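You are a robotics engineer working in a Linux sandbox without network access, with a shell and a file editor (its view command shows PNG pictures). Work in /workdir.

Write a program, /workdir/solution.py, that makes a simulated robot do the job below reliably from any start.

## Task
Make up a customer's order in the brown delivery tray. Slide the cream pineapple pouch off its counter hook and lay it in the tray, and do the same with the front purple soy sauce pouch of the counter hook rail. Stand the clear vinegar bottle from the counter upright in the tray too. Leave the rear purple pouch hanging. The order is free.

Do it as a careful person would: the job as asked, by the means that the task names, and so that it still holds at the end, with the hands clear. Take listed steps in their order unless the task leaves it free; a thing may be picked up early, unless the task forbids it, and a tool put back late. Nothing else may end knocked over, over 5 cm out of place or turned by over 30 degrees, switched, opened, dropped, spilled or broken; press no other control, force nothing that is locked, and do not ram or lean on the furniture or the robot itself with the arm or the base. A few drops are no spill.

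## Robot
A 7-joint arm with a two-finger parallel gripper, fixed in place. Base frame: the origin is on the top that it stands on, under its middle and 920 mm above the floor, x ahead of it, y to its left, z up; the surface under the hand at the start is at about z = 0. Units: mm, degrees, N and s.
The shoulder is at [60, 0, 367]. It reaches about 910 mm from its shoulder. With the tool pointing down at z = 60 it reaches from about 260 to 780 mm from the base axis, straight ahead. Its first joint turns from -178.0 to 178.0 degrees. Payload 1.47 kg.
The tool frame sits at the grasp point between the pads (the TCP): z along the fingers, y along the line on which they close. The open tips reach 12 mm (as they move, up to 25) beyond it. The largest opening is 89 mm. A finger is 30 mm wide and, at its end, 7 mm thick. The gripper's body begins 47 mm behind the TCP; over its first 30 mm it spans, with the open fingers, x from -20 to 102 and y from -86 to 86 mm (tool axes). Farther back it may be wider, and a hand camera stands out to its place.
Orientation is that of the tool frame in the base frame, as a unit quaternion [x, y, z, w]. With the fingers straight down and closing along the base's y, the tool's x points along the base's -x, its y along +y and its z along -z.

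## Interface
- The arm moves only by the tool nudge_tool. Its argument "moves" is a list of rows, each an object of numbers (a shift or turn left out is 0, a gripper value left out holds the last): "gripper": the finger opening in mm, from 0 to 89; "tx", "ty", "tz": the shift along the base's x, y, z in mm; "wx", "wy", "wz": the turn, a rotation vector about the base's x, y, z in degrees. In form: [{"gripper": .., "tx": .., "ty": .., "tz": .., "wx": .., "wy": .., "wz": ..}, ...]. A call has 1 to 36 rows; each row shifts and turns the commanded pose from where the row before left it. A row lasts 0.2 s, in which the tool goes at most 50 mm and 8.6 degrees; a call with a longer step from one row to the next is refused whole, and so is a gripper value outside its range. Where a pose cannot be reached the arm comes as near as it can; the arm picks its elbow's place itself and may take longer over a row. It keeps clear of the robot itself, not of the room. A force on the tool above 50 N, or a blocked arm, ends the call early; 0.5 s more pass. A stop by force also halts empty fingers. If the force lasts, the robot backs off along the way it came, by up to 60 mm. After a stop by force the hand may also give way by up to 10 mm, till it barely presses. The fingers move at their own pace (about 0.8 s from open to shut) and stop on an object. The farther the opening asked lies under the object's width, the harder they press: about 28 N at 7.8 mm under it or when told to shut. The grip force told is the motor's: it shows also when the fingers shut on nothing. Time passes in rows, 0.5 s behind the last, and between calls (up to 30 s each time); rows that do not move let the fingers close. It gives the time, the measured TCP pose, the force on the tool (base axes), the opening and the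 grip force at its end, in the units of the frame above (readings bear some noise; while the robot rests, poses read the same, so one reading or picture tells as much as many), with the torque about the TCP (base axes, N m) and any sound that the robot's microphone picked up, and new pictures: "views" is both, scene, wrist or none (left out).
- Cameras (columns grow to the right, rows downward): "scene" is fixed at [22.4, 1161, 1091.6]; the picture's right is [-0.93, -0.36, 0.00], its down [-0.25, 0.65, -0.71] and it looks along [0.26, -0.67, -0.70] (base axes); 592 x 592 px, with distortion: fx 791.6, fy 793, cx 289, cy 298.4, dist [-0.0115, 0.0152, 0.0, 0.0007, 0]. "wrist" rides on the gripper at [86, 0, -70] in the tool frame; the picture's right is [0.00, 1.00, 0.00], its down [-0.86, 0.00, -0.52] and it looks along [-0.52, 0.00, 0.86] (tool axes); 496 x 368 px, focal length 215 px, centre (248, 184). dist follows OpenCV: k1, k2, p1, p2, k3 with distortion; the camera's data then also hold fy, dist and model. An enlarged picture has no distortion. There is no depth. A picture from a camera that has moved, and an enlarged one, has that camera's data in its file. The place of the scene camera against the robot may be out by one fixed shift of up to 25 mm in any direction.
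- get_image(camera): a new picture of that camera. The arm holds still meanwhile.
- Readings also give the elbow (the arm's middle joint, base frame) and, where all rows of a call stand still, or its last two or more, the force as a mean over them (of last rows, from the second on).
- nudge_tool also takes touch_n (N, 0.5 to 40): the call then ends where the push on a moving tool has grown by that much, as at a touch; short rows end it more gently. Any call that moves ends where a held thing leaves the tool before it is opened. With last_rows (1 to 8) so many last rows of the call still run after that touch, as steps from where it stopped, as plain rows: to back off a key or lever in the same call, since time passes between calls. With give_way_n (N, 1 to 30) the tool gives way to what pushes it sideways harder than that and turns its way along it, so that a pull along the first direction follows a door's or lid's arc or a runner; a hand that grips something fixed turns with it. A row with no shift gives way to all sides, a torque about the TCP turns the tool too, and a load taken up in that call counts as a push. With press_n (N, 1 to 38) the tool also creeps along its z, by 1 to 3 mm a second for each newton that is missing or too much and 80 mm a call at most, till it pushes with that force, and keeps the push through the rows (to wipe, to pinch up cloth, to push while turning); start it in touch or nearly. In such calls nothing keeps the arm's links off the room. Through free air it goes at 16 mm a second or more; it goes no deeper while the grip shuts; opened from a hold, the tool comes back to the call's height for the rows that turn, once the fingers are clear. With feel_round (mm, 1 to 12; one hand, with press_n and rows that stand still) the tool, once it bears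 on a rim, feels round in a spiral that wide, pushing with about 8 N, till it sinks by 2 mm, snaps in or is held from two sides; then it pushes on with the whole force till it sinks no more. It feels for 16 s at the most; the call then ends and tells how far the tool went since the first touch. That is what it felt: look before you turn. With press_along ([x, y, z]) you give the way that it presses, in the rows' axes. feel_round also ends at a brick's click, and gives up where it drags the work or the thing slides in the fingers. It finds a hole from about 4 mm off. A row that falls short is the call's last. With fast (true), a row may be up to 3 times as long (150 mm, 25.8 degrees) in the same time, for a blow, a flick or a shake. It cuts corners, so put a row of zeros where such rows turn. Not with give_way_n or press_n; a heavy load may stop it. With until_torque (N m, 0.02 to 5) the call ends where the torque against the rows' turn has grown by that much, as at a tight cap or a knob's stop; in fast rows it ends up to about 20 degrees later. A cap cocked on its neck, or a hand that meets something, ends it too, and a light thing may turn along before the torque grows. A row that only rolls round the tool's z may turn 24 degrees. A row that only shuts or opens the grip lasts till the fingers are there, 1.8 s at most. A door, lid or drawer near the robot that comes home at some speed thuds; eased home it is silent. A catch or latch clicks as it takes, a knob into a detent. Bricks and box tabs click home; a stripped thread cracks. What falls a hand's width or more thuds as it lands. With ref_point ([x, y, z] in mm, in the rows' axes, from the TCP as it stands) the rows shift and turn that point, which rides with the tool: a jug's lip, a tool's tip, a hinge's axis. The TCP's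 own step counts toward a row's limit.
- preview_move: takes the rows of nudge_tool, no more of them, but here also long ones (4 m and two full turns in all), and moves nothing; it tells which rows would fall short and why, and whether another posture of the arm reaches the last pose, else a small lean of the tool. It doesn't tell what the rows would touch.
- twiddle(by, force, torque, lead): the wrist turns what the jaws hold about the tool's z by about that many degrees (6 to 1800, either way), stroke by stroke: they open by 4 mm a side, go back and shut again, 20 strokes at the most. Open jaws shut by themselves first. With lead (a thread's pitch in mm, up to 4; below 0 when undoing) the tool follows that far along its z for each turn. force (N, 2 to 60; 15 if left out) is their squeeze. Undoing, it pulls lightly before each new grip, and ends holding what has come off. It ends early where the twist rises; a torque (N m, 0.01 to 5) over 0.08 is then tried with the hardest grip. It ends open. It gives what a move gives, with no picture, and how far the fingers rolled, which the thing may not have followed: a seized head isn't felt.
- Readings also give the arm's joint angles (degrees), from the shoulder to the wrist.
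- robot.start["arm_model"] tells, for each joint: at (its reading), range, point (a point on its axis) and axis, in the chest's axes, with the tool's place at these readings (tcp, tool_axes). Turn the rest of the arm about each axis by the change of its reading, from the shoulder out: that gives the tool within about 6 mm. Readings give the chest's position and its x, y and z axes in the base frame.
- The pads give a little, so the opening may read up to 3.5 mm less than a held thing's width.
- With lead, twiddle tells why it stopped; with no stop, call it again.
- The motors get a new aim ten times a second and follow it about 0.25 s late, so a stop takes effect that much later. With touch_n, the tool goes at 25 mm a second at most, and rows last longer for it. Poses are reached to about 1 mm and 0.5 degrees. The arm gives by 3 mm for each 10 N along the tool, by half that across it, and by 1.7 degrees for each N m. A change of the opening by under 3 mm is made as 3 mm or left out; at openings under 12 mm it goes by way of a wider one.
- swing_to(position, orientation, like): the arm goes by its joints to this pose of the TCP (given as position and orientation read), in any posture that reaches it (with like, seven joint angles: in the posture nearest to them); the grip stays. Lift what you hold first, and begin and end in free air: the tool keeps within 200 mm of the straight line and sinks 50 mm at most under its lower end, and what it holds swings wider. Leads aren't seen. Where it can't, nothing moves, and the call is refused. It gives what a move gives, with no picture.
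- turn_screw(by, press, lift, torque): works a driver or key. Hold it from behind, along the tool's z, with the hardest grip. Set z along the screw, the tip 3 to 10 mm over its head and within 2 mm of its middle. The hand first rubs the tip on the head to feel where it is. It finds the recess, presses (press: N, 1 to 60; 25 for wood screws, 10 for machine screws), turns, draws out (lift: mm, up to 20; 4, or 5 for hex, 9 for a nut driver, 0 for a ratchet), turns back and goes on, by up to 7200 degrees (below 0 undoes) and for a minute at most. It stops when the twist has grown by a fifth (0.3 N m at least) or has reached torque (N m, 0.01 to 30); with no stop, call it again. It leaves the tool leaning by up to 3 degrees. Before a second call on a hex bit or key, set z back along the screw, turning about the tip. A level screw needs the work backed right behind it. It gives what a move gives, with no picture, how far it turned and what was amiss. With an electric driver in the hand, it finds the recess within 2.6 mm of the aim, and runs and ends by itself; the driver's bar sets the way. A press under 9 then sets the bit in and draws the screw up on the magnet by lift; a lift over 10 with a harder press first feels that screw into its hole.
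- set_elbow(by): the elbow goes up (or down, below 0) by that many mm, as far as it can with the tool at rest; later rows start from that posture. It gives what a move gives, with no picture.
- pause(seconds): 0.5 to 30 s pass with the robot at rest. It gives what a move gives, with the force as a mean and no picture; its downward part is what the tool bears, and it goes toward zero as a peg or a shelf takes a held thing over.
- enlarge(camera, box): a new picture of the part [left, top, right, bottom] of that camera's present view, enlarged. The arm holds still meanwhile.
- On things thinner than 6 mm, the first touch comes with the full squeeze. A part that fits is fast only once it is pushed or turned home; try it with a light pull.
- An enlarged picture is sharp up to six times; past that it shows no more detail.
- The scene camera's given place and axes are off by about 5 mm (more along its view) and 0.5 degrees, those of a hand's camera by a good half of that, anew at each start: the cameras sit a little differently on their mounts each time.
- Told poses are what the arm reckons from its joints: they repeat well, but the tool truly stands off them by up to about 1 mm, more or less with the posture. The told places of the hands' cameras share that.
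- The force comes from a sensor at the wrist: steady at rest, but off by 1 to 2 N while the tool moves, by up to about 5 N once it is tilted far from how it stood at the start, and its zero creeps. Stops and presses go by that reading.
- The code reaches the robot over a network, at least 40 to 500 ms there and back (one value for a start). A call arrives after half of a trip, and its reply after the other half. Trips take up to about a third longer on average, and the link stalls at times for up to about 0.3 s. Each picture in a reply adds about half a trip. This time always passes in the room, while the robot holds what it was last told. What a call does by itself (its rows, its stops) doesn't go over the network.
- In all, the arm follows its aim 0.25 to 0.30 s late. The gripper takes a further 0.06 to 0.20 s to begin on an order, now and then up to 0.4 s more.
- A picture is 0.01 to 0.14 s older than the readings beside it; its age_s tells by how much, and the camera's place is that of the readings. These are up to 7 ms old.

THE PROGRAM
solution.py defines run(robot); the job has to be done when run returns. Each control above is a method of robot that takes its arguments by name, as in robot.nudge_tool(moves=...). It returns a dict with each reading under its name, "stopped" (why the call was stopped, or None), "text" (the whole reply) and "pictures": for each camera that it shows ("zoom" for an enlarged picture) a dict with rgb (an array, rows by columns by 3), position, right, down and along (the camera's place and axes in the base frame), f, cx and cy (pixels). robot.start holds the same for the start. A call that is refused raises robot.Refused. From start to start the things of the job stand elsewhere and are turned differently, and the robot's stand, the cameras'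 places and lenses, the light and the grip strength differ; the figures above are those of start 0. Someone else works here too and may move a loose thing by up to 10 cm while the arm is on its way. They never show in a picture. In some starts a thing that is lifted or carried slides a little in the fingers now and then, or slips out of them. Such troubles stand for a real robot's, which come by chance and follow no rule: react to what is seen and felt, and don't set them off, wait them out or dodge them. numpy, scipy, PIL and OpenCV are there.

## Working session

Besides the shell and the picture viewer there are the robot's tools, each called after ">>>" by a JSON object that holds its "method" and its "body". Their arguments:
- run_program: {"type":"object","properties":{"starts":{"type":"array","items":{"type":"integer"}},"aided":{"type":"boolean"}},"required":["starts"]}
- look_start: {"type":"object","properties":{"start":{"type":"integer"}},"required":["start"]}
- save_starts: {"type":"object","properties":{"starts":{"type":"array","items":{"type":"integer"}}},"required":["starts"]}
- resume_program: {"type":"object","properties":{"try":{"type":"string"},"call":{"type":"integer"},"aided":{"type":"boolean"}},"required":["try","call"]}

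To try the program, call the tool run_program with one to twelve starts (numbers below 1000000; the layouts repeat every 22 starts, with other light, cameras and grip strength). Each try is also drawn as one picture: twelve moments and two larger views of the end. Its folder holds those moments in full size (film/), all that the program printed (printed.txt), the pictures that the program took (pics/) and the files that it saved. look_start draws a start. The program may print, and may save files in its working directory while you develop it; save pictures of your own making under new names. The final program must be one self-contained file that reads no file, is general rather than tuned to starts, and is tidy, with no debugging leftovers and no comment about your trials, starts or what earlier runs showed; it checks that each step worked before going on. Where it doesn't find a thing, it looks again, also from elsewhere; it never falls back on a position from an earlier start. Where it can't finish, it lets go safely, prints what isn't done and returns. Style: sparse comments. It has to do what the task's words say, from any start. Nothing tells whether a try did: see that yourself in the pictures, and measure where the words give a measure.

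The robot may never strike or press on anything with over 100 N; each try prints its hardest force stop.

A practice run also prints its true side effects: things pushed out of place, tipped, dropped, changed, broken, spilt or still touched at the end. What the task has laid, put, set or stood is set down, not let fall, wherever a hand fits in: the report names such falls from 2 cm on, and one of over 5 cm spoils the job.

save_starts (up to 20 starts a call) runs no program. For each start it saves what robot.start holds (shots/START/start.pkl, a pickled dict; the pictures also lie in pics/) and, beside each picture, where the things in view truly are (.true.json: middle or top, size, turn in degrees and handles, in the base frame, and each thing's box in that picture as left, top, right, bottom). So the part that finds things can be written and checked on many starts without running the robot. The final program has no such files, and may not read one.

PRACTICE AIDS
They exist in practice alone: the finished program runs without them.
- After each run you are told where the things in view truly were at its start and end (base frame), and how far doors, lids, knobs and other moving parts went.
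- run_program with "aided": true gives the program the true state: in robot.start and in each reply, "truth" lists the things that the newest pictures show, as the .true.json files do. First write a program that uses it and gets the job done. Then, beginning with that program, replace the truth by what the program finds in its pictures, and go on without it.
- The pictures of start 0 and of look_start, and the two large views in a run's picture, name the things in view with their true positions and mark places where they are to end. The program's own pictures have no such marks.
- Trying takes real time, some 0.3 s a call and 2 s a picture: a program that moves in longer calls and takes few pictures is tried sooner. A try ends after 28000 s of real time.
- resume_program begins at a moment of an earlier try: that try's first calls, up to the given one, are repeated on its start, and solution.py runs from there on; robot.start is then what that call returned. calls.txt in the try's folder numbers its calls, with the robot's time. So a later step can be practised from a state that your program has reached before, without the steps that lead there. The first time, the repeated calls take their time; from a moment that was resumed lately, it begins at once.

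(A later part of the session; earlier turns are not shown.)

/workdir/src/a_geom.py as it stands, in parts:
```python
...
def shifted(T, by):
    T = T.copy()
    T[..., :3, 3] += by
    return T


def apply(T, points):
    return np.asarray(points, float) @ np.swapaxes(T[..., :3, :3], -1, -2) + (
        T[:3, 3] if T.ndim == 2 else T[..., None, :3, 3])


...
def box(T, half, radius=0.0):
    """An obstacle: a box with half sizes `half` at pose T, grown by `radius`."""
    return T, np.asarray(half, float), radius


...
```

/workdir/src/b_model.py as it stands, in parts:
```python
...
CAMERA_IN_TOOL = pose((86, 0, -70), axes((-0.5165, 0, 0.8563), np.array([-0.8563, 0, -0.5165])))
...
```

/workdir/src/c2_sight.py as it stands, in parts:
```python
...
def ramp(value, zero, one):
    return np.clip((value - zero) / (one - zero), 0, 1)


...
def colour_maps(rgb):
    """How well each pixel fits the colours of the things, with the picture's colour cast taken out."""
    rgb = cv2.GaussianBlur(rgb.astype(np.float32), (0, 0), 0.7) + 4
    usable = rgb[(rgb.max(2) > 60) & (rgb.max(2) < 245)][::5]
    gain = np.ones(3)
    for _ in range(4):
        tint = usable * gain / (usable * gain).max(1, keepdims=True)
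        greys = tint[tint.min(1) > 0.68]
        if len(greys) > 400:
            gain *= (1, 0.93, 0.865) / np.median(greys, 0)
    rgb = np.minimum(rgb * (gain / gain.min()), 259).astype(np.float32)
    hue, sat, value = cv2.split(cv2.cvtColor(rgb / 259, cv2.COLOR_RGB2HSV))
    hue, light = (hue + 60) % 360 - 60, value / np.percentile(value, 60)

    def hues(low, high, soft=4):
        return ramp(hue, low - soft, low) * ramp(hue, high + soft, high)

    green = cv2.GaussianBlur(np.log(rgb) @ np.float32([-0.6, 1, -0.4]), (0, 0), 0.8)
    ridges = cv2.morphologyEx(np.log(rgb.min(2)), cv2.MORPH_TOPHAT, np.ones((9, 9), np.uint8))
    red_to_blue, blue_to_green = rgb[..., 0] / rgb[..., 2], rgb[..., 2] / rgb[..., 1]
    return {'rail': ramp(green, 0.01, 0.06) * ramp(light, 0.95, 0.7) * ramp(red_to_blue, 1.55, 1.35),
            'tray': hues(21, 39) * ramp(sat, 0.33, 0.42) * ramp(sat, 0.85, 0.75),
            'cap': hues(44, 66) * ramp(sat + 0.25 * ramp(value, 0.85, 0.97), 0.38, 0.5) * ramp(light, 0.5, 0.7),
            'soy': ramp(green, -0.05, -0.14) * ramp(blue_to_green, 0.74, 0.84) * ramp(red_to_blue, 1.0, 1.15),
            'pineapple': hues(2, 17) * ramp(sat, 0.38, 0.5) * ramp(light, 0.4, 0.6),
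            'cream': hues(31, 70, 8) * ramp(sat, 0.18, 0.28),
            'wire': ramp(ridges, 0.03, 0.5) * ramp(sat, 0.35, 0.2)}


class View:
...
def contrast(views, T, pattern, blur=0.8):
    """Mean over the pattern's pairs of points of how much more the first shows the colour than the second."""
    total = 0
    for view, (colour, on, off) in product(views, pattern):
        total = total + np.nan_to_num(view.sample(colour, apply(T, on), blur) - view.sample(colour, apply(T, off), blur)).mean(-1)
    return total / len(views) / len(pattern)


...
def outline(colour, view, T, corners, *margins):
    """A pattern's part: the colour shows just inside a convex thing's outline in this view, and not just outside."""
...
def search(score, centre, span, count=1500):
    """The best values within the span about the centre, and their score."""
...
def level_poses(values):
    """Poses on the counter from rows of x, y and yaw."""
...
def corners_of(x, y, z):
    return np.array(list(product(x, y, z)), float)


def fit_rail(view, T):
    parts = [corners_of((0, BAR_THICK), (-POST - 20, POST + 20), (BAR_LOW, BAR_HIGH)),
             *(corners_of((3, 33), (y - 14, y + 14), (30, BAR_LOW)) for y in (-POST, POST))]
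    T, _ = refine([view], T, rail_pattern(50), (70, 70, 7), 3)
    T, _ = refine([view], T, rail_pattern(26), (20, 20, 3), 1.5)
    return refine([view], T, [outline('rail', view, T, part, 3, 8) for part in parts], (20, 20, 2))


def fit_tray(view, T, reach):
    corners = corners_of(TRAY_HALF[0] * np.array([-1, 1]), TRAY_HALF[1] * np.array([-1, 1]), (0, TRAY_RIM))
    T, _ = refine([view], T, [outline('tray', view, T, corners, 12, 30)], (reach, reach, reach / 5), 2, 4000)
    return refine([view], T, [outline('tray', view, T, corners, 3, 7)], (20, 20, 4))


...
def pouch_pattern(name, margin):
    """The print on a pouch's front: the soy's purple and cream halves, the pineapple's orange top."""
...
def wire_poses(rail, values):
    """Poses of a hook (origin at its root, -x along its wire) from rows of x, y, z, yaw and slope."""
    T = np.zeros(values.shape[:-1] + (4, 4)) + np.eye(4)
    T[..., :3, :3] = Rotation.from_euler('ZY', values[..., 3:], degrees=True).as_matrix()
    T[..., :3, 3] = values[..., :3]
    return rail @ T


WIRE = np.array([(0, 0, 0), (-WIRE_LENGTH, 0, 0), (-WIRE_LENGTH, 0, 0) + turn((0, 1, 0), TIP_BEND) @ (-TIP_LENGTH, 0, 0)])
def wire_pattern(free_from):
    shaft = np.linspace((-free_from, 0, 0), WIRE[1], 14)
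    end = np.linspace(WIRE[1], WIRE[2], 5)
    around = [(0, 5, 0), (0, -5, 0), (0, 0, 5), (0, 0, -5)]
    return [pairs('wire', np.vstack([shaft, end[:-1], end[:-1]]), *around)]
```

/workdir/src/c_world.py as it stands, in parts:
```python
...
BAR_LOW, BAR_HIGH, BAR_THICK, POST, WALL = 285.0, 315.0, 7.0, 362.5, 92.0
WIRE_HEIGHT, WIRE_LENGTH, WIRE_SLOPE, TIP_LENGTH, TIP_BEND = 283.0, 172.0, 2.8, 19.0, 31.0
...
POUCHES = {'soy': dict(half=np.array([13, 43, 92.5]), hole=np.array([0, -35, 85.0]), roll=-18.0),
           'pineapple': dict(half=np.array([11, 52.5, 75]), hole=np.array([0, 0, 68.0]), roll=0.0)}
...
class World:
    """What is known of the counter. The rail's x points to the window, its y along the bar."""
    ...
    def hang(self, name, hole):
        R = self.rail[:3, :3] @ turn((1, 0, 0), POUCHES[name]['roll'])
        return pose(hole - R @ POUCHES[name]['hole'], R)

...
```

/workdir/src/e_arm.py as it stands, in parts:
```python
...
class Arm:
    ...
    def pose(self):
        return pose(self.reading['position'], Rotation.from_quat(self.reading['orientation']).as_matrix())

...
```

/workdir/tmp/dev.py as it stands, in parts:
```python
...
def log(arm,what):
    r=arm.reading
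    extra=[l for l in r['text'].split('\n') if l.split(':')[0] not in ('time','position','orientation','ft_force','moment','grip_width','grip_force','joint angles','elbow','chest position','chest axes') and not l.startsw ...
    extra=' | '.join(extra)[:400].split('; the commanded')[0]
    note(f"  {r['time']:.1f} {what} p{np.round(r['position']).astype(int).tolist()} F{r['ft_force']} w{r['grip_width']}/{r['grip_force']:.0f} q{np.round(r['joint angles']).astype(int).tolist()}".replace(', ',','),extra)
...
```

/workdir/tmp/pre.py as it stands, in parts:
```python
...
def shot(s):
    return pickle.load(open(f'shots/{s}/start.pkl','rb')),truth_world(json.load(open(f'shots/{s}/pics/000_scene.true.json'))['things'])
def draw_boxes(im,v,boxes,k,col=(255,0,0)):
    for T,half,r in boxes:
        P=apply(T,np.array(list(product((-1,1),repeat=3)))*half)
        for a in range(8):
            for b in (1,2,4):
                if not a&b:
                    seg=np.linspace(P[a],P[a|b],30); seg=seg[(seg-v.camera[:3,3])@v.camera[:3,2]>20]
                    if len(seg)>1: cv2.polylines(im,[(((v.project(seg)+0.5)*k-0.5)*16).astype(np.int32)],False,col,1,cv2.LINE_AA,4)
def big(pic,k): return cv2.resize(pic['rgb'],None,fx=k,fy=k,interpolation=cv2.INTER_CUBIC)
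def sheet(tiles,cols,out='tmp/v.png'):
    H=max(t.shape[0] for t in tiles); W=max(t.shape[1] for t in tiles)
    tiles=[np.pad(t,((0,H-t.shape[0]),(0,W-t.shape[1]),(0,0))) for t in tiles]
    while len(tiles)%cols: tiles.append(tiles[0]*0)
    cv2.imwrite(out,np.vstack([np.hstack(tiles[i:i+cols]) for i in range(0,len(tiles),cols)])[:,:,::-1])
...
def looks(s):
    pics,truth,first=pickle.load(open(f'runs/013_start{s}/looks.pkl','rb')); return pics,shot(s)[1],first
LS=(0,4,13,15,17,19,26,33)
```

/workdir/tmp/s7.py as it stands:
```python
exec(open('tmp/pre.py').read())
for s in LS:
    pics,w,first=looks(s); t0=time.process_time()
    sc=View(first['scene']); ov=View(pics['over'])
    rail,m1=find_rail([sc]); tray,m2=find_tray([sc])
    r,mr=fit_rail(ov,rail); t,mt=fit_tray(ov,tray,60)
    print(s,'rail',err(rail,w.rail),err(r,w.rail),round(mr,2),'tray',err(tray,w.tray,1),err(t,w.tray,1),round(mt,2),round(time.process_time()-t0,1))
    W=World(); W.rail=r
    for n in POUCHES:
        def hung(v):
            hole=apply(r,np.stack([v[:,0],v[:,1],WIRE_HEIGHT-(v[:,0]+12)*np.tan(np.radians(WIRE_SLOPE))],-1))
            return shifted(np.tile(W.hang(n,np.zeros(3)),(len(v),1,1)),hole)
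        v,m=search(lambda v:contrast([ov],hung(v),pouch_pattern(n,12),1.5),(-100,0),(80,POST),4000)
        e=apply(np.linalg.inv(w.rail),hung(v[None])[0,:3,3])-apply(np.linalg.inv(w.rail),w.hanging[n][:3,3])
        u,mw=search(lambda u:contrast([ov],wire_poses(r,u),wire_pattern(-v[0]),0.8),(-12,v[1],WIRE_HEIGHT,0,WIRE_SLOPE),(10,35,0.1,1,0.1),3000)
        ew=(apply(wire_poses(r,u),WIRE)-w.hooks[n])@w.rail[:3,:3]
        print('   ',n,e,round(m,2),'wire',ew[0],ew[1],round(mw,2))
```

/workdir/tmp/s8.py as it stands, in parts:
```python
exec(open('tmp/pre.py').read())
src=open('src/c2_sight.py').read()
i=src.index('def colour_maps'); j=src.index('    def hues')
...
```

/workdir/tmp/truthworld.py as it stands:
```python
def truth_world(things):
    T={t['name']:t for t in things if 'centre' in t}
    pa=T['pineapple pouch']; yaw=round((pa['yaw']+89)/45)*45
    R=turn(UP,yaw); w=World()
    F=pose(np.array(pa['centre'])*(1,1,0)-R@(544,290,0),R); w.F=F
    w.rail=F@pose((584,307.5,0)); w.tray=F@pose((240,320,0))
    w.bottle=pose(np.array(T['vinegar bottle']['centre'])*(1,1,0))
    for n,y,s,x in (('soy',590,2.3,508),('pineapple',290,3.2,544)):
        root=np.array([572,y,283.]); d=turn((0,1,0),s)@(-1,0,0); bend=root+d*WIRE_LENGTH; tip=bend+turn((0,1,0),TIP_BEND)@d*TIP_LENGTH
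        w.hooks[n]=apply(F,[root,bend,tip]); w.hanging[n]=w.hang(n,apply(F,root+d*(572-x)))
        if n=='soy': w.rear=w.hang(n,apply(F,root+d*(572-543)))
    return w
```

View /workdir/tmp/v.png

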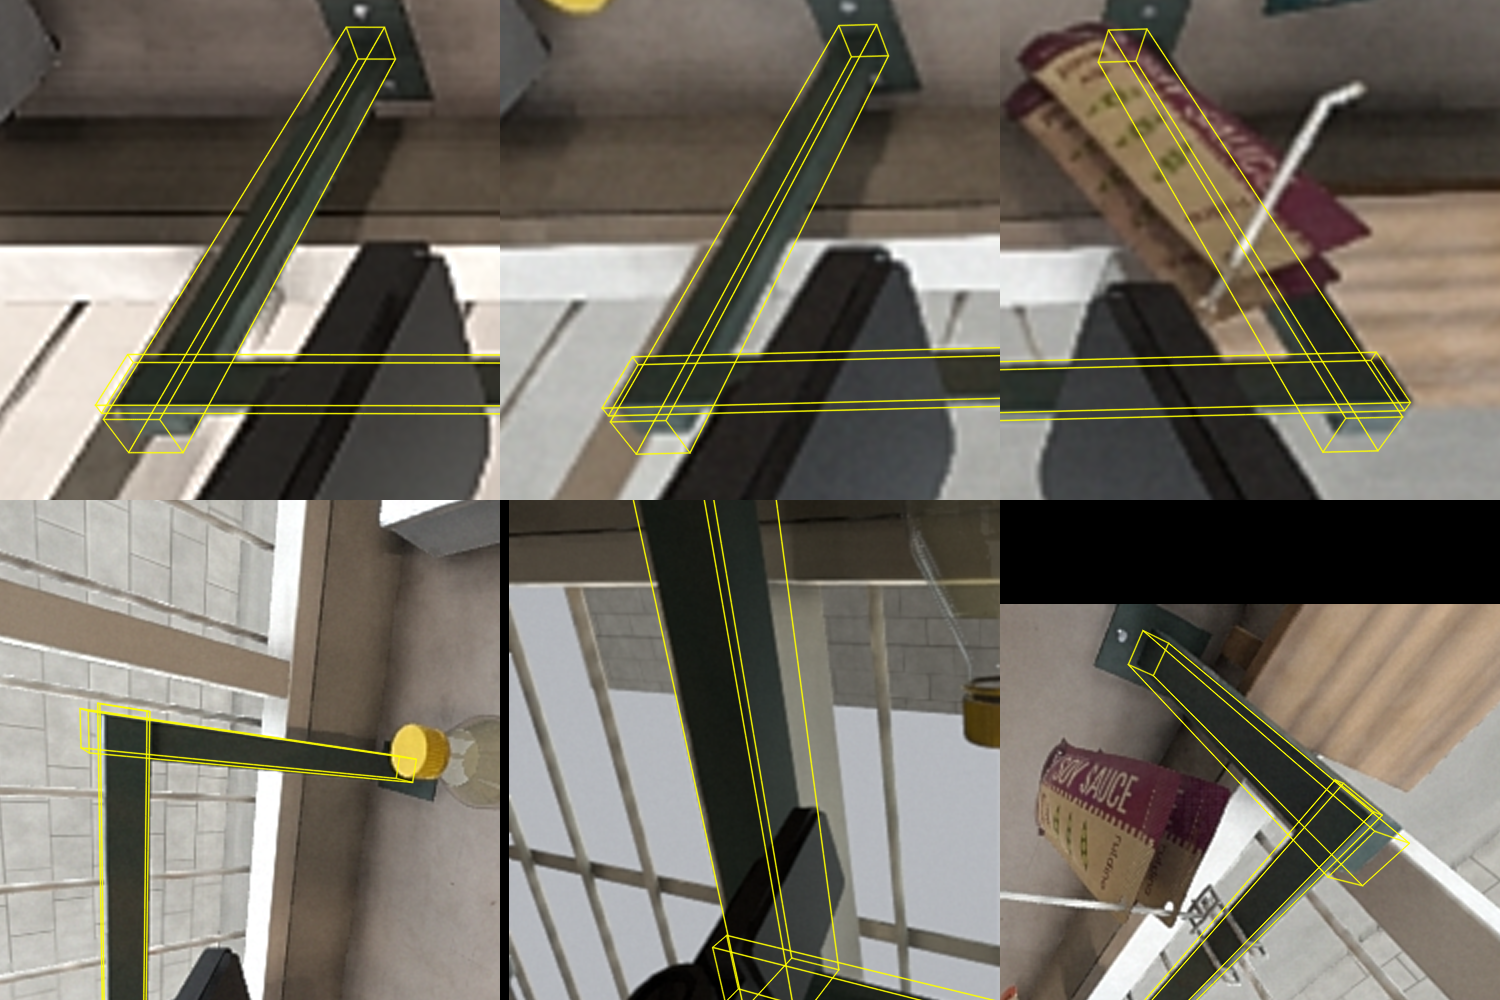

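```bash
cd /workdir && python3 - <<'E'
p='src/c2_sight.py'; s=open(p).read()
s=s.replace("""    parts = [corners_of((0, BAR_THICK), (-POST - 20, POST + 20), (BAR_LOW, BAR_HIGH)),
             *(corners_of((3, 33), (y - 14, y + 14), (30, BAR_LOW)) for y in (-POST, POST))]""",
"""    parts = [corners_of((0, BAR_THICK), (0, y * 1.03), (BAR_LOW, BAR_HIGH)) for y in (-POST, POST)]
    parts += [corners_of((6, 31), (y - 12.5, y + 12.5), (30, BAR_LOW)) for y in (-POST, POST)]""")
s=s.replace("for part in parts], (20, 20, 2))","for part in parts], (20, 20, 3))")
open(p,'w').write(s)
p='tmp/s7.py'; s=open(p).read()
s=s.replace("(10,35,0.1,1,0.1)","(10,35,0.1,3,0.1)")
s+='''        for side in ('-1','1'):
            if n+side not in pics: continue
            cv=View(pics[n+side])
            u2,mw=search(lambda u:contrast([ov,cv],wire_poses(r,u),wire_pattern(-v[0]),1.5),u,(10,10,8,2,1.5),3000)
            u2,mw=search(lambda u:contrast([ov,cv],wire_poses(r,u),wire_pattern(-v[0]),0.8),u2,(4,3,3,1,1),1000)
            H=wire_poses(r,u2); ew=(apply(H,WIRE)-w.hooks[n])@w.rail[:3,:3]
            def along(a):
                return shifted(np.tile(W.hang(n,np.zeros(3)),(len(a),1,1)),apply(H,a*(-1,0,0)))
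            a,m=search(lambda a:contrast([cv],along(a),pouch_pattern(n,6),1.5),(-v[0]-12,),(30,),60)
            e=apply(np.linalg.inv(w.rail),along(a[None])[0,:3,3])-apply(np.linalg.inv(w.rail),w.hanging[n][:3,3])
            print('        ',side,'root',ew[0],'bend',ew[1],round(float(contrast([cv],H,wire_pattern(-v[0]))),2),'pouch',e,round(m,2))
'''
open(p,'w').write(s)
E
python3 tmp/s7.py
```

```text
0 rail [ 20.8 -14.5  -0.5] [-0.3 10.2 -1.1] 0.36 tray [  8.2 -12.2  -0.1] [ 1.   2.7 -0.2] 0.71 1.5
    soy [8.1 7.4 0.4] 0.89 wire [2.2 4.2 0.1] [2.3 2.7 1.7] 0.43
         -1 root [-7.7 -8.6  8.6] bend [ -7.2 -10.6  15.6] 0.66 pouch [-8.6 -9.4 11.3] 0.66
         1 root [-0.3  2.4  2.6] bend [-0.2  0.   5. ] 0.64 pouch [-8.5  1.4  3.9] 0.99
    pineapple [-0.1  3.8 -0.2] 0.84 wire [ 2.5  3.9 -0. ] [ 2.4  3.5 -1.1] 0.35
         -1 root [ 0.1  3.9 -1.6] bend [ 0.2  3.4 -0.7] 0.64 pouch [ 1.3  3.8 -1.5] 0.77
         1 root [0.6 4.5 4.2] bend [0.7 3.7 5.4] 0.78 pouch [-1.9  4.3  4.6] 0.79
4 rail [11.5  4.9  0. ] [-1.1  9.1 -1.3] 0.4 tray [-5.4  8.8 -0.3] [-0.3  2.2  0.1] 0.83 1.4
    soy [ 3.2 -0.   0.7] 0.89 wire [12.7  4.9 -0.1] [12.8 -0.2  1.5] 0.39
         -1 root [-1.  -1.8  3.9] bend [-0.7 -3.7  8. ] 0.69 pouch [-1.5 -2.5  5.5] 0.64
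         1 root [ 1.2 -0.3  1.1] bend [1.5 0.2 5.4] 0.78 pouch [ 3.5 -0.1  2.5] 0.98
    pineapple [ 2.   1.1 -0.4] 0.85 wire [2.7 1.4 0.1] [ 2.6  1.4 -0.8] 0.34
         -1 root [-1.2  1.7 -3. ] bend [-1.1  1.  -0.8] 0.62 pouch [ 0.   1.6 -2.7] 0.77
         1 root [1.  2.1 2.1] bend [1.  1.5 2.9] 0.77 pouch [1.9 2.  2.2] 0.77
13 rail [ 41.1 -15.6  -3.7] [-5.7 -7.5  1.2] 0.29 tray [  7.9 -15.6  -0.1] [-2.6 -3.4 -0.1] 0.78 1.4
    soy [ 2.3 -0.9 -0.1] 0.86 wire [-3.2 -3.2  0. ] [-3.1  0.2  1.8] 0.32
         -1 root [ 2.   3.5 -6.4] bend [ 2.2  3.  -1.4] 0.58 pouch [ 8.1  3.3 -5. ] 0.59
         1 root [-1.1  1.5 -5.3] bend [-0.8  1.1  0.6] 0.59 pouch [ 2.8  1.3 -3.4] 0.98
    pineapple [-1.4 -2.5 -0.4] 0.8 wire [-3.1 -2.3  0.1] [-3.2 -2.4 -0.9] 0.29
         -1 root [ 0.2 -2.5 -3.2] bend [ 0.3 -2.4 -2.1] 0.56 pouch [ 3.8 -2.5 -3.3] 0.78
         1 root [ 1.5 -2.  -6.3] bend [ 1.5 -2.5 -4.8] 0.66 pouch [ 7.5 -2.  -6.5] 0.84
15 rail [ 8.5 -4.3 -0.8] [ 0.9 11.6 -1.3] 0.39 tray [12.9 -4.7 -0.3] [1.8 1.6 0.1] 0.81 1.5
    soy [6.4 3.7 0.6] 0.9 wire [ 5.1  4.4 -0.1] [5.2 2.6 1.7] 0.45
         -1 root [ 1.7 10.4 -7.4] bend [2.4 3.3 1.5] 0.68 pouch [ 8.5  8.  -4.7] 0.61
    pineapple [ 4.9  1.  -0.4] 0.89 wire [ 4.1  1.7 -0.1] [ 4.   1.  -1.3] 0.3
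         -1 root [1.6 1.7 0.6] bend [1.6 1.1 1.2] 0.47 pouch [1.9 1.6 0.6] 0.81
         1 root [-3.2 -0.9 -0.4] bend [-2.9  1.7  3.2] 0.73 pouch [ 1.3 -0.5 -0.2] 0.87
17 rail [-13.   27.8   0.1] [-7.2  1.1 -0.5] 0.35 tray [-1.5 14.7  0. ] [-2.6 -4.7  0.2] 0.68 1.5
    soy [ 0.4 -3.9  0.3] 0.88 wire [-0.9 -4.6  0. ] [-0.8 -6.   1.6] 0.43
         -1 root [-4.5 -4.7 -2.3] bend [-3.9 -8.4  5.3] 0.71 pouch [-3.5 -6.   0.4] 0.66
    pineapple [-4.2 -3.  -0.4] 0.82 wire [-1.3 -2.6  0. ] [-1.4 -2.7 -1.2] 0.32
         -1 root [-0.4 -3.3 -2. ] bend [-0.3 -2.4  0.2] 0.56 pouch [ 1.  -3.1 -1.8] 0.8
         1 root [-1.1 -3.  -6.9] bend [-1.1 -2.5 -5.6] 0.76 pouch [ 3.  -2.9 -6.9] 0.88
19 rail [ 17.3 -11.2  -4.4] [ 1.8 -1.7 -0.3] 0.36 tray [ -1.4 -18.6  -1.2] [ 4.2 -2.2 -0. ] 0.75 1.4
    soy [-0.8 -9.1  0.8] 0.88 wire [12.4 -0.3  0. ] [12.6 -6.5  1.4] 0.36
         -1 root [0.9 5.4 1.1] bend [1.  5.1 2.2] 0.73 pouch [2.4 5.3 1.4] 0.64
         1 root [ 0.8 -2.8 -3.6] bend [ 1.  -0.2  0.7] 0.63 pouch [-0.1 -1.8 -1.9] 0.98
    pineapple [ 3.5 -1.9 -0.3] 0.84 wire [ 5.  -2.6  0. ] [ 5.  -2.2 -1.1] 0.32
         -1 root [ 5.  -2.3  3.7] bend [ 5.  -1.8  3.8] 0.67 pouch [ 3.5 -2.2  3.8] 0.81
         1 root [-0.1 -2.8 -5. ] bend [ 0.  -2.1 -3.2] 0.69 pouch [ 1.  -2.7 -4.8] 0.8
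26 rail [10.2 12.8 -0.4] [ 3.9  8.7 -1.2] 0.35 tray [-1.2  3.4 -0.3] [9.1 1.6 0.1] 0.72 1.5
    soy [14.7  4.5  0.3] 0.89 wire [9.4 0.4 0. ] [ 9.5 -2.5  1.7] 0.39
         -1 root [-4.8 -7.8 10.7] bend [ -4.1 -15.5  19. ] 0.72 pouch [ -9.  -10.9  14.2] 0.62
         1 root [ 6.4 -3.   2.6] bend [ 6.5 -3.6  4. ] 0.79 pouch [ 0.1 -3.3  3.5] 0.97
    pineapple [ 6.3  1.4 -0.3] 0.85 wire [ 5.3  1.4 -0.1] [ 5.3  1.6 -1.2] 0.35
         -1 root [-0.2  2.3 -2.4] bend [-0.1  0.7 -0.9] 0.76 pouch [-4.9  2.  -1.8] 0.75
         1 root [5.  1.  5.1] bend [5.1 2.2 7. ] 0.76 pouch [1.9 1.2 5.7] 0.77
33 rail [-9.9 16.9 -0.5] [-3.9 -5.7  0.3] 0.39 tray [-21.4   7.4  -0.3] [-3.6 -4.7 -0.2] 0.75 1.4
    soy [ 4.5 -2.7  0.1] 0.87 wire [ -2.8 -10.6  -0. ] [-2.6 -3.1  1.6] 0.39
         -1 root [ -4.8 -17.1   9.3] bend [ -4.5 -18.6  15.4] 0.6 pouch [-10.8 -17.7  12.1] 0.63
    pineapple [-3.  -2.7 -0.2] 0.82 wire [-1.2 -2.8  0. ] [-1.2 -2.5 -1.2] 0.33
         -1 root [-2.  -3.  -0.6] bend [-1.7 -2.1  3.1] 0.51 pouch [-1.1 -2.8 -0.1] 0.79
         1 root [ 1.2 -2.7 -2.2] bend [ 1.3 -2.4 -1.1] 0.75 pouch [ 2.9 -2.7 -2.1] 0.87
```

```bash
cd /workdir && cat > tmp/s9.py <<'E'
exec(open('tmp/pre.py').read())
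res={}
for s in LS:
    pics,w,first=looks(s)
    sc=View(first['scene']); ov=View(pics['over'])
    r,mr=fit_rail(ov,w.rail@level_poses((20,-20,3)))
    W=World(); W.rail=r
    for n in POUCHES:
        def hung(v):
            hole=apply(r,np.stack([v[:,0],v[:,1],WIRE_HEIGHT-(v[:,0]+12)*np.tan(np.radians(WIRE_SLOPE))],-1))
            return shifted(np.tile(W.hang(n,np.zeros(3)),(len(v),1,1)),hole)
        v,m=search(lambda v:contrast([ov],hung(v),pouch_pattern(n,12),1.5),(-100,0),(80,POST),4000)
        u,mw=search(lambda u:contrast([ov],wire_poses(r,u),wire_pattern(-v[0]),0.8),(-12,v[1],WIRE_HEIGHT,0,WIRE_SLOPE),(10,35,0.1,3,0.1),3000)
        for side in ('-1','1'):
            if n+side not in pics: continue
            cv=View(pics[n+side])
            u2,mw=search(lambda u:contrast([cv],wire_poses(r,u),wire_pattern(-v[0]),1.5),u,(12,12,0.1,3,0.1),3000)
            u2,mw=search(lambda u:contrast([cv],wire_poses(r,u),wire_pattern(-v[0]),0.8),u2,(4,3,0.1,1,0.1),1000)
            H=wire_poses(r,u2); ew=(apply(H,WIRE)-w.hooks[n])@w.rail[:3,:3]
            def along(a):
                return shifted(np.tile(W.hang(n,np.zeros(3)),(len(a),1,1)),apply(H,a*(-1,0,0)))
            a,m=search(lambda a:contrast([cv],along(a),pouch_pattern(n,6),1.5),(-v[0]-12,),(30,),60)
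            e=apply(np.linalg.inv(w.rail),along(a[None])[0,:3,3])-apply(np.linalg.inv(w.rail),w.hanging[n][:3,3])
            res.setdefault(n+side,[]).append(np.r_[s,ew[0,:2],ew[1,:2],100*mw,e[:2],100*m])
for k,v in res.items(): print(k); print(np.array(v))
E
python3 tmp/s9.py
```

```text
soy-1
[[ 0.  -1.8 -1.9 -1.8 -1.4 65.9 -2.2 -1.7 64.7]
 [ 4.   1.7  2.8  1.8  4.1 67.1  3.4  3.3 63.2]
 [13.   0.8 -2.   0.9  0.7 58.7  4.2 -1.  59.9]
 [15.   2.6  1.6  2.6  2.3 67.2  3.2  1.9 61.3]
 [17.  -2.6 -8.5 -2.5 -4.4 70.2 -4.  -7.  66.7]
 [19.   0.2  4.8  0.3  5.9 73.8  2.4  5.2 63.6]
 [26.   3.7  7.9  3.8  7.6 73.5  5.7  7.8 59.5]
 [33.   0.8 -7.   1.  -0.6 56.3  0.1 -4.6 60.5]]
soy1
[[  0.    2.2  -1.1   2.2  -2.9  63.   -0.7  -1.8  98.7]
 [  4.    2.2  -1.3   2.3  -2.5  77.4   7.   -1.7  98.4]
 [ 13.   -2.1   7.3  -2.    3.1  57.   -8.8   5.6  98.4]
 [ 19.   -1.2   2.8  -1.1  -0.4  65.9 -10.3   1.4  97.6]
 [ 26.    6.8  -5.2   6.9  -4.9  78.8   3.1  -5.1  97. ]]
pineapple-1
[[ 0.   0.4  2.3  0.4  3.1 63.7  0.1  2.4 77.6]
 [ 4.  -1.5 -2.3 -1.6  0.6 63.3 -3.1 -1.8 77.7]
 [13.   0.8 -6.2  0.8 -4.6 56.9  0.4 -5.9 76.1]
 [15.   1.5  1.3  1.4  5.8 48.1  2.5  2.  79.8]
 [17.  -0.  -6.4  0.  -0.8 56.3 -1.3 -5.4 79.5]
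 [19.   5.9  3.   5.9  4.5 67.7  8.2  3.2 81.1]
 [26.  -1.7 -0.8 -1.8  2.3 77.6 -6.7 -0.2 74.4]
 [33.  -0.8 -4.3 -0.8  2.4 50.6 -1.5 -3.2 78.4]]
pineapple1
[[ 0.   2.3 -1.   2.3 -3.7 74.7  3.1 -1.5 83.3]
 [ 4.   2.  -0.3  2.  -2.8 75.7  4.4 -0.7 78.4]
 [13.   0.7  6.7  0.7  3.1 68.5 -0.2  6.1 82.7]
 [15.  -2.3 -0.4 -2.3 -3.6 72.   1.5 -0.8 87.1]
 [17.  -3.3  6.7 -3.3  3.  77.8 -5.   6.  84.4]
 [19.  -1.3  3.9 -1.4  1.  72.2 -4.7  3.4 76.2]
 [26.   7.9 -6.8  7.8 -7.7 75.4  9.4 -7.  83. ]
 [33.   1.3  0.9  1.3 -1.4 75.3  0.1  0.5 86.4]]
```

```bash
cd /workdir && cat > tmp/s6.py <<'E'
exec(open('tmp/pre.py').read())
tiles=[]
for s in (0,17,19,26):
    st,w=shot(s); pic=st['pictures']['wrist']; T=pose(st['position'],Rotation.from_quat(st['orientation']).as_matrix())
    print(s,pic['f'],pic['cx'],pic['cy'],pic.get('dist'),apply(np.linalg.inv(T),pic['position']),100*T[:3,:3].T@pic['along'],100*T[:3,:3].T@pic['right'])
    v=View(pic); kk=4; im=big(pic,kk)
    draw_boxes(im,v,[box(T@pose((0,y*48,-8)),(15,3.5,20)) for y in (-1,1)],kk,(255,255,0))
    tiles.append(np.hstack([im[205*kk:330*kk,90*kk:185*kk],im[205*kk:330*kk,310*kk:405*kk]]))
sheet(tiles,2)
E
python3 tmp/s6.py
```

```text
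0 215.3 248.0 184.0 None [ 85.4  -0.8 -69. ] [-51.6   0.1  85.6] [  0.1 100.   -0.1]
17 215.3 248.0 184.0 None [ 85.1  -0.9 -69. ] [-51.5   0.   85.7] [  0. 100.  -0.]
19 215.3 248.0 184.0 None [ 85.3  -0.7 -68.8] [-51.9   0.1  85.5] [ -0.  100.   -0.1]
26 215.3 248.0 184.0 None [ 85.4  -0.6 -69.2] [-51.7  -0.1  85.6] [ -0.2 100.    0.1]
```

View /workdir/tmp/v.png

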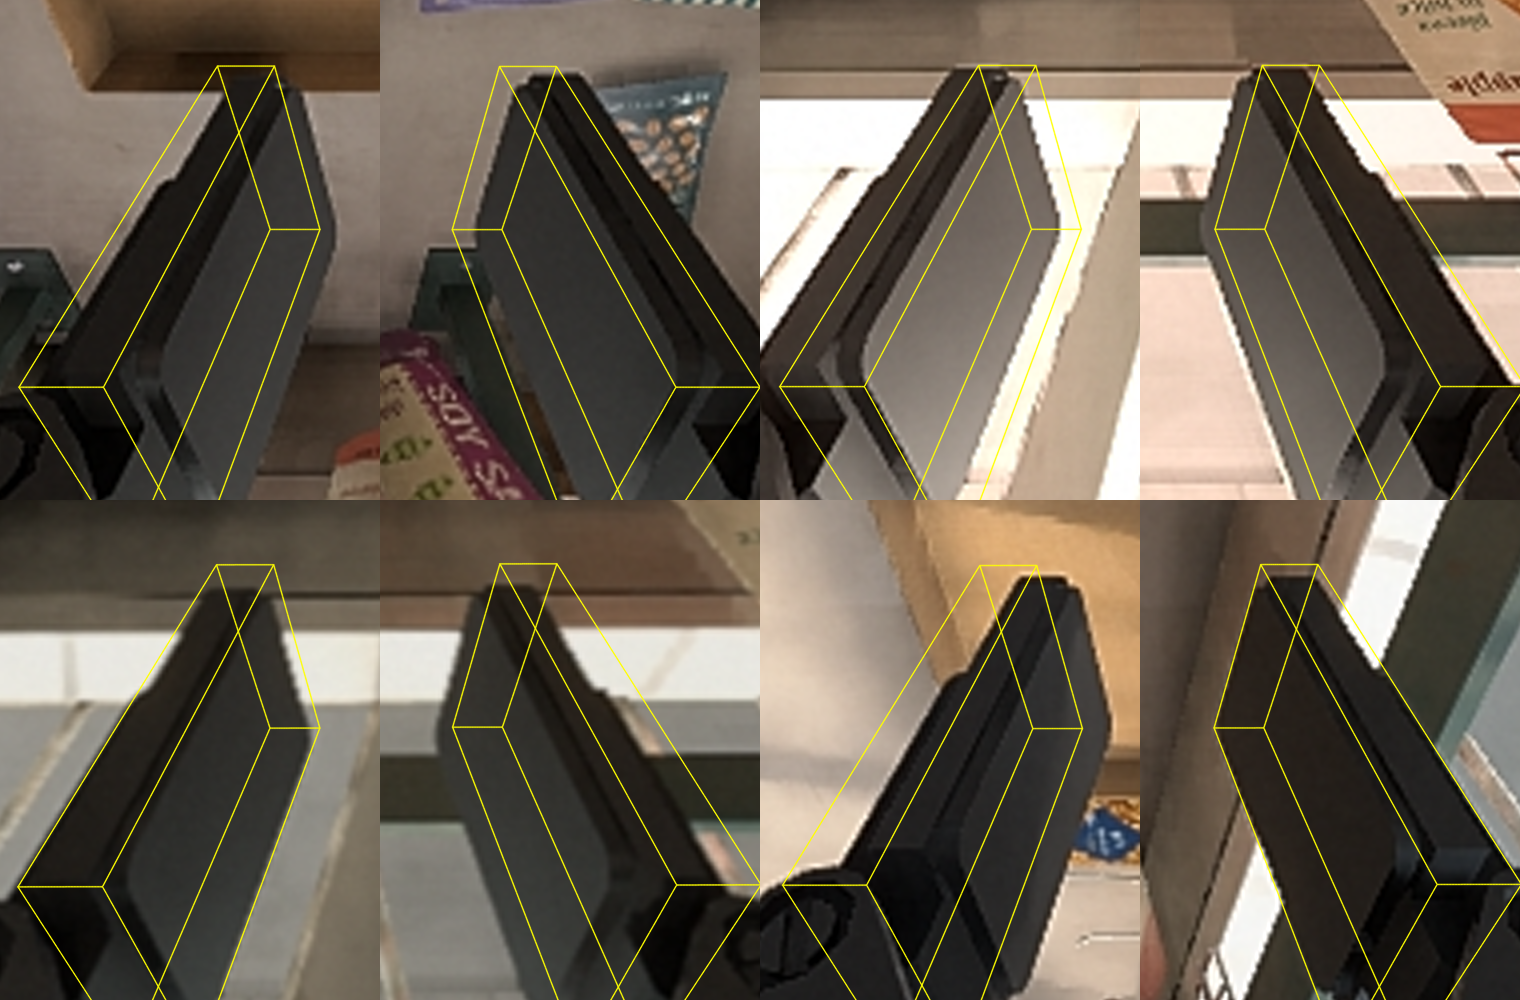

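```bash
cd /workdir && python3 - <<'E'
p='src/c2_sight.py'; s=open(p).read()
s=s.replace("""            'wire': ramp(""","""            'finger': ramp(np.log(value), 0, -3),
            'wire': ramp(""")
s+='''

def mount_error(views):
    """The shift, in its own axes, that puts the hand camera where it sees the wide open fingers as it does."""
    fingers = [corners_of((-14, 14), (44.5 * side, 51 * side), (-22, 11)) for side in (-1, 1)]
    tools = [view.camera @ np.linalg.inv(CAMERA_IN_TOOL) for view in views]
    patterns = [[outline('finger', view, tool, finger, 0.8) for finger in fingers] for view, tool in zip(views, tools)]

    def score(shifts):
        return sum(contrast([view], shifted(np.tile(tool, (len(shifts), 1, 1)), -shifts @ view.camera[:3, :3].T), pattern)
                   for view, tool, pattern in zip(views, tools, patterns)) / len(views)

    shift, mark = search(score, (0, 0, 0), (7, 7, 7), 4000)
    return shift, mark
'''
open(p,'w').write(s)
p='tmp/s9.py'; s=open(p).read()
s=s.replace("    r,mr=fit_rail","""    sh,mm=mount_error([View(first['wrist']),ov]); sh2,_=mount_error([View(pics[k]) for k in pics if k[:3] in ('soy','pin')]); print(s,sh,round(mm,2),sh2)
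    MO=pose(sh); ov.camera=ov.camera@MO
    r,mr=fit_rail""").replace("cv=View(pics[n+side])","cv=View(pics[n+side]); cv.camera=cv.camera@MO")
s=s.replace("    W=World()","    print('    rail',err(r,w.rail),'tray',err(fit_tray(ov,w.tray,40)[0],w.tray)); W=World()")
open(p,'w').write(s)
E
python3 tmp/s9.py
```

```text
0 [-3.3  1.4  1.4] 0.15 [-3.5  0.5  0.7]
    rail [ 1.6  7.  -1.1] tray [ 2.9 -0.6 -0.2]
4 [-1.8 -1.8  2.2] 0.15 [-1.8 -1.4  2.5]
    rail [-3.9  8.  -1.1] tray [-0.9  0.4  0.1]
13 [0.5 3.4 4.8] 0.19 [0.5 3.  4.6]
    rail [-1.8 -2.6  0.6] tray [ 2.7 -2.7 -0. ]
15 [ 0.1 -0.8  2.3] 0.15 [-0.  -0.   2.7]
    rail [-0.3 11.3 -1.1] tray [2.4 1.5 0.1]
17 [1.7 2.1 1.8] 0.16 [1.7 2.4 1.9]
    rail [-4.7  2.9 -0.4] tray [ 0.1 -3.   0.1]
19 [ 1.3 -1.3 -1.3] 0.15 [ 1.2 -1.5 -2. ]
    rail [ 0.3 -0.7 -0.3] tray [ 2.5 -0.9 -0. ]
26 [-3.3 -1.  -5.8] 0.16 [-3.6 -0.5 -5.9]
    rail [  5.2 -10.6   1. ] tray [ 5.3 -1.8  0.1]
33 [-2.   0.9  1.7] 0.18 [-2.   0.8  1.6]
    rail [-2.1 -7.6  0.3] tray [-2.  -6.5 -0.1]
soy-1
[[ 0.  -0.5  2.4 -0.4  3.  65.6 -0.2  2.6 64.6]
 [ 4.   2.5 -1.3  2.6  0.5 68.1  2.4 -0.6 63.3]
 [13.  -0.7  1.5 -0.6  2.6 57.9  0.6  1.9 60.4]
 [15.   3.2  1.5  3.3  1.7 67.5  2.9  1.6 61.5]
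 [17.   0.  -4.8  0.2 -0.1 70.4 -0.5 -3.  66.2]
 [19.   0.1  2.1  0.1  3.4 74.1  2.1  2.6 63.7]
 [26.   3.7  4.3  3.9  1.8 68.9  6.6  3.4 58.9]
 [33.   2.7 -9.   3.  -2.9 56.7  1.4 -6.7 60.6]]
soy1
[[  0.   -0.7   1.3  -0.6  -0.4  64.3 -11.1   0.6  98.8]
 [  4.    0.3   0.8   0.5  -1.   78.7  -1.2   0.1  98.2]
 [ 13.    0.2   2.3   0.4  -1.9  57.  -10.3   0.5  98.2]
 [ 19.    0.6   3.1   0.7   0.3  65.4  -6.2   2.   97.6]
 [ 26.    1.6  -3.4   1.7  -3.2  74.5   2.9  -3.3  96.6]]
pineapple-1
[[ 0.   3.9  2.4  3.8  4.5 63.9  4.7  2.7 77.3]
 [ 4.   1.2 -1.4  1.2  2.8 63.2 -0.2 -0.7 77.8]
 [13.   5.4 -1.2  5.4  0.6 56.5  5.7 -0.9 77.8]
 [15.   2.8  1.7  2.8  3.4 47.4  2.   2.  81.9]
 [17.   0.6 -1.6  0.6  4.1 56.4  0.7 -0.7 80.2]
 [19.   3.8  1.5  3.7  3.8 67.6  5.3  1.9 81.1]
 [26.   0.6  2.8  0.6  3.8 76.9  1.   2.9 76. ]
 [33.   1.9 -3.3  2.   2.7 50.6  1.8 -2.4 78.8]]
pineapple1
[[ 0.  -0.5  2.  -0.5 -0.8 76.1 -2.4  1.5 81.2]
 [ 4.   1.1  1.9  1.1 -0.8 77.2  0.5  1.5 76.8]
 [13.  -1.4  4.8 -1.4  1.  69.4 -4.3  4.1 79.4]
 [15.  -1.3  0.2 -1.3 -3.  72.6  1.1 -0.3 86.9]
 [17.  -1.4  2.6 -1.4 -1.4 77.5 -1.9  2.  85.5]
 [19.  -0.6  3.7 -0.6  0.6 71.7 -2.   3.2 77.5]
 [26.   2.2 -4.   2.2 -4.2 76.2  3.5 -4.  84.4]
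 [33.  -0.1  0.1 -0.1 -2.2 75.9 -2.3 -0.3 85.8]]
```

```bash
cd /workdir && ls runs/010_start1 runs/010_start1/pics && cat tmp/m.py && cat > tmp/s6.py <<'E'
exec(open('tmp/pre.py').read())
tiles=[]
for d in ('009_start0','009_start13','009_start16','009_start4','010_start1','010_start11','010_start3','010_start5'):
    f=sorted(glob.glob(f'runs/{d}/pics/*zoom*.png'))[-1]; tiles.append(cv2.resize(cv2.imread(f)[:,:,::-1],(370,370)))
sheet(tiles,4)
E
python3 tmp/s6.py
```

```text
runs/010_start1:
calls.txt
film
film.png
log.txt
pics
printed.txt
solution.py

runs/010_start1/pics:
000_scene.json
000_scene.png
000_wrist.json
000_wrist.png
005_scene.json
005_scene.png
005_wrist.json
005_wrist.png
013_zoom.json
013_zoom.png
027_zoom.json
027_zoom.png
036_zoom.json
036_zoom.png
040_zoom.json
040_zoom.png
046_zoom.json
046_zoom.png
055_zoom.json
055_zoom.png
064_zoom.json
064_zoom.png
069_zoom.json
069_zoom.png
075_zoom.json
075_zoom.png
import sys,cv2,numpy as np
out=sys.argv[1]; cols=int(sys.argv[2]); h=int(sys.argv[3]); fs=sys.argv[4:]
ims=[]
for f in fs:
    im=cv2.imread(f); s=h/im.shape[0]; im=cv2.resize(im,None,fx=s,fy=s,interpolation=cv2.INTER_AREA if s<1 else cv2.INTER_CUBIC)
    im=im[:h]; cv2.putText(im,f.split('/')[-1][:-4],(3,16),0,0.5,(0,0,255),1); ims.append(im)
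rows=[np.hstack([cv2.copyMakeBorder(i,0,h-i.shape[0],0,0,0) for i in ims[k:k+cols]]) for k in range(0,len(ims),cols)]
W=max(r.shape[1] for r in rows)
cv2.imwrite(out,np.vstack([cv2.copyMakeBorder(r,0,0,0,W-r.shape[1],0) for r in rows]))
```

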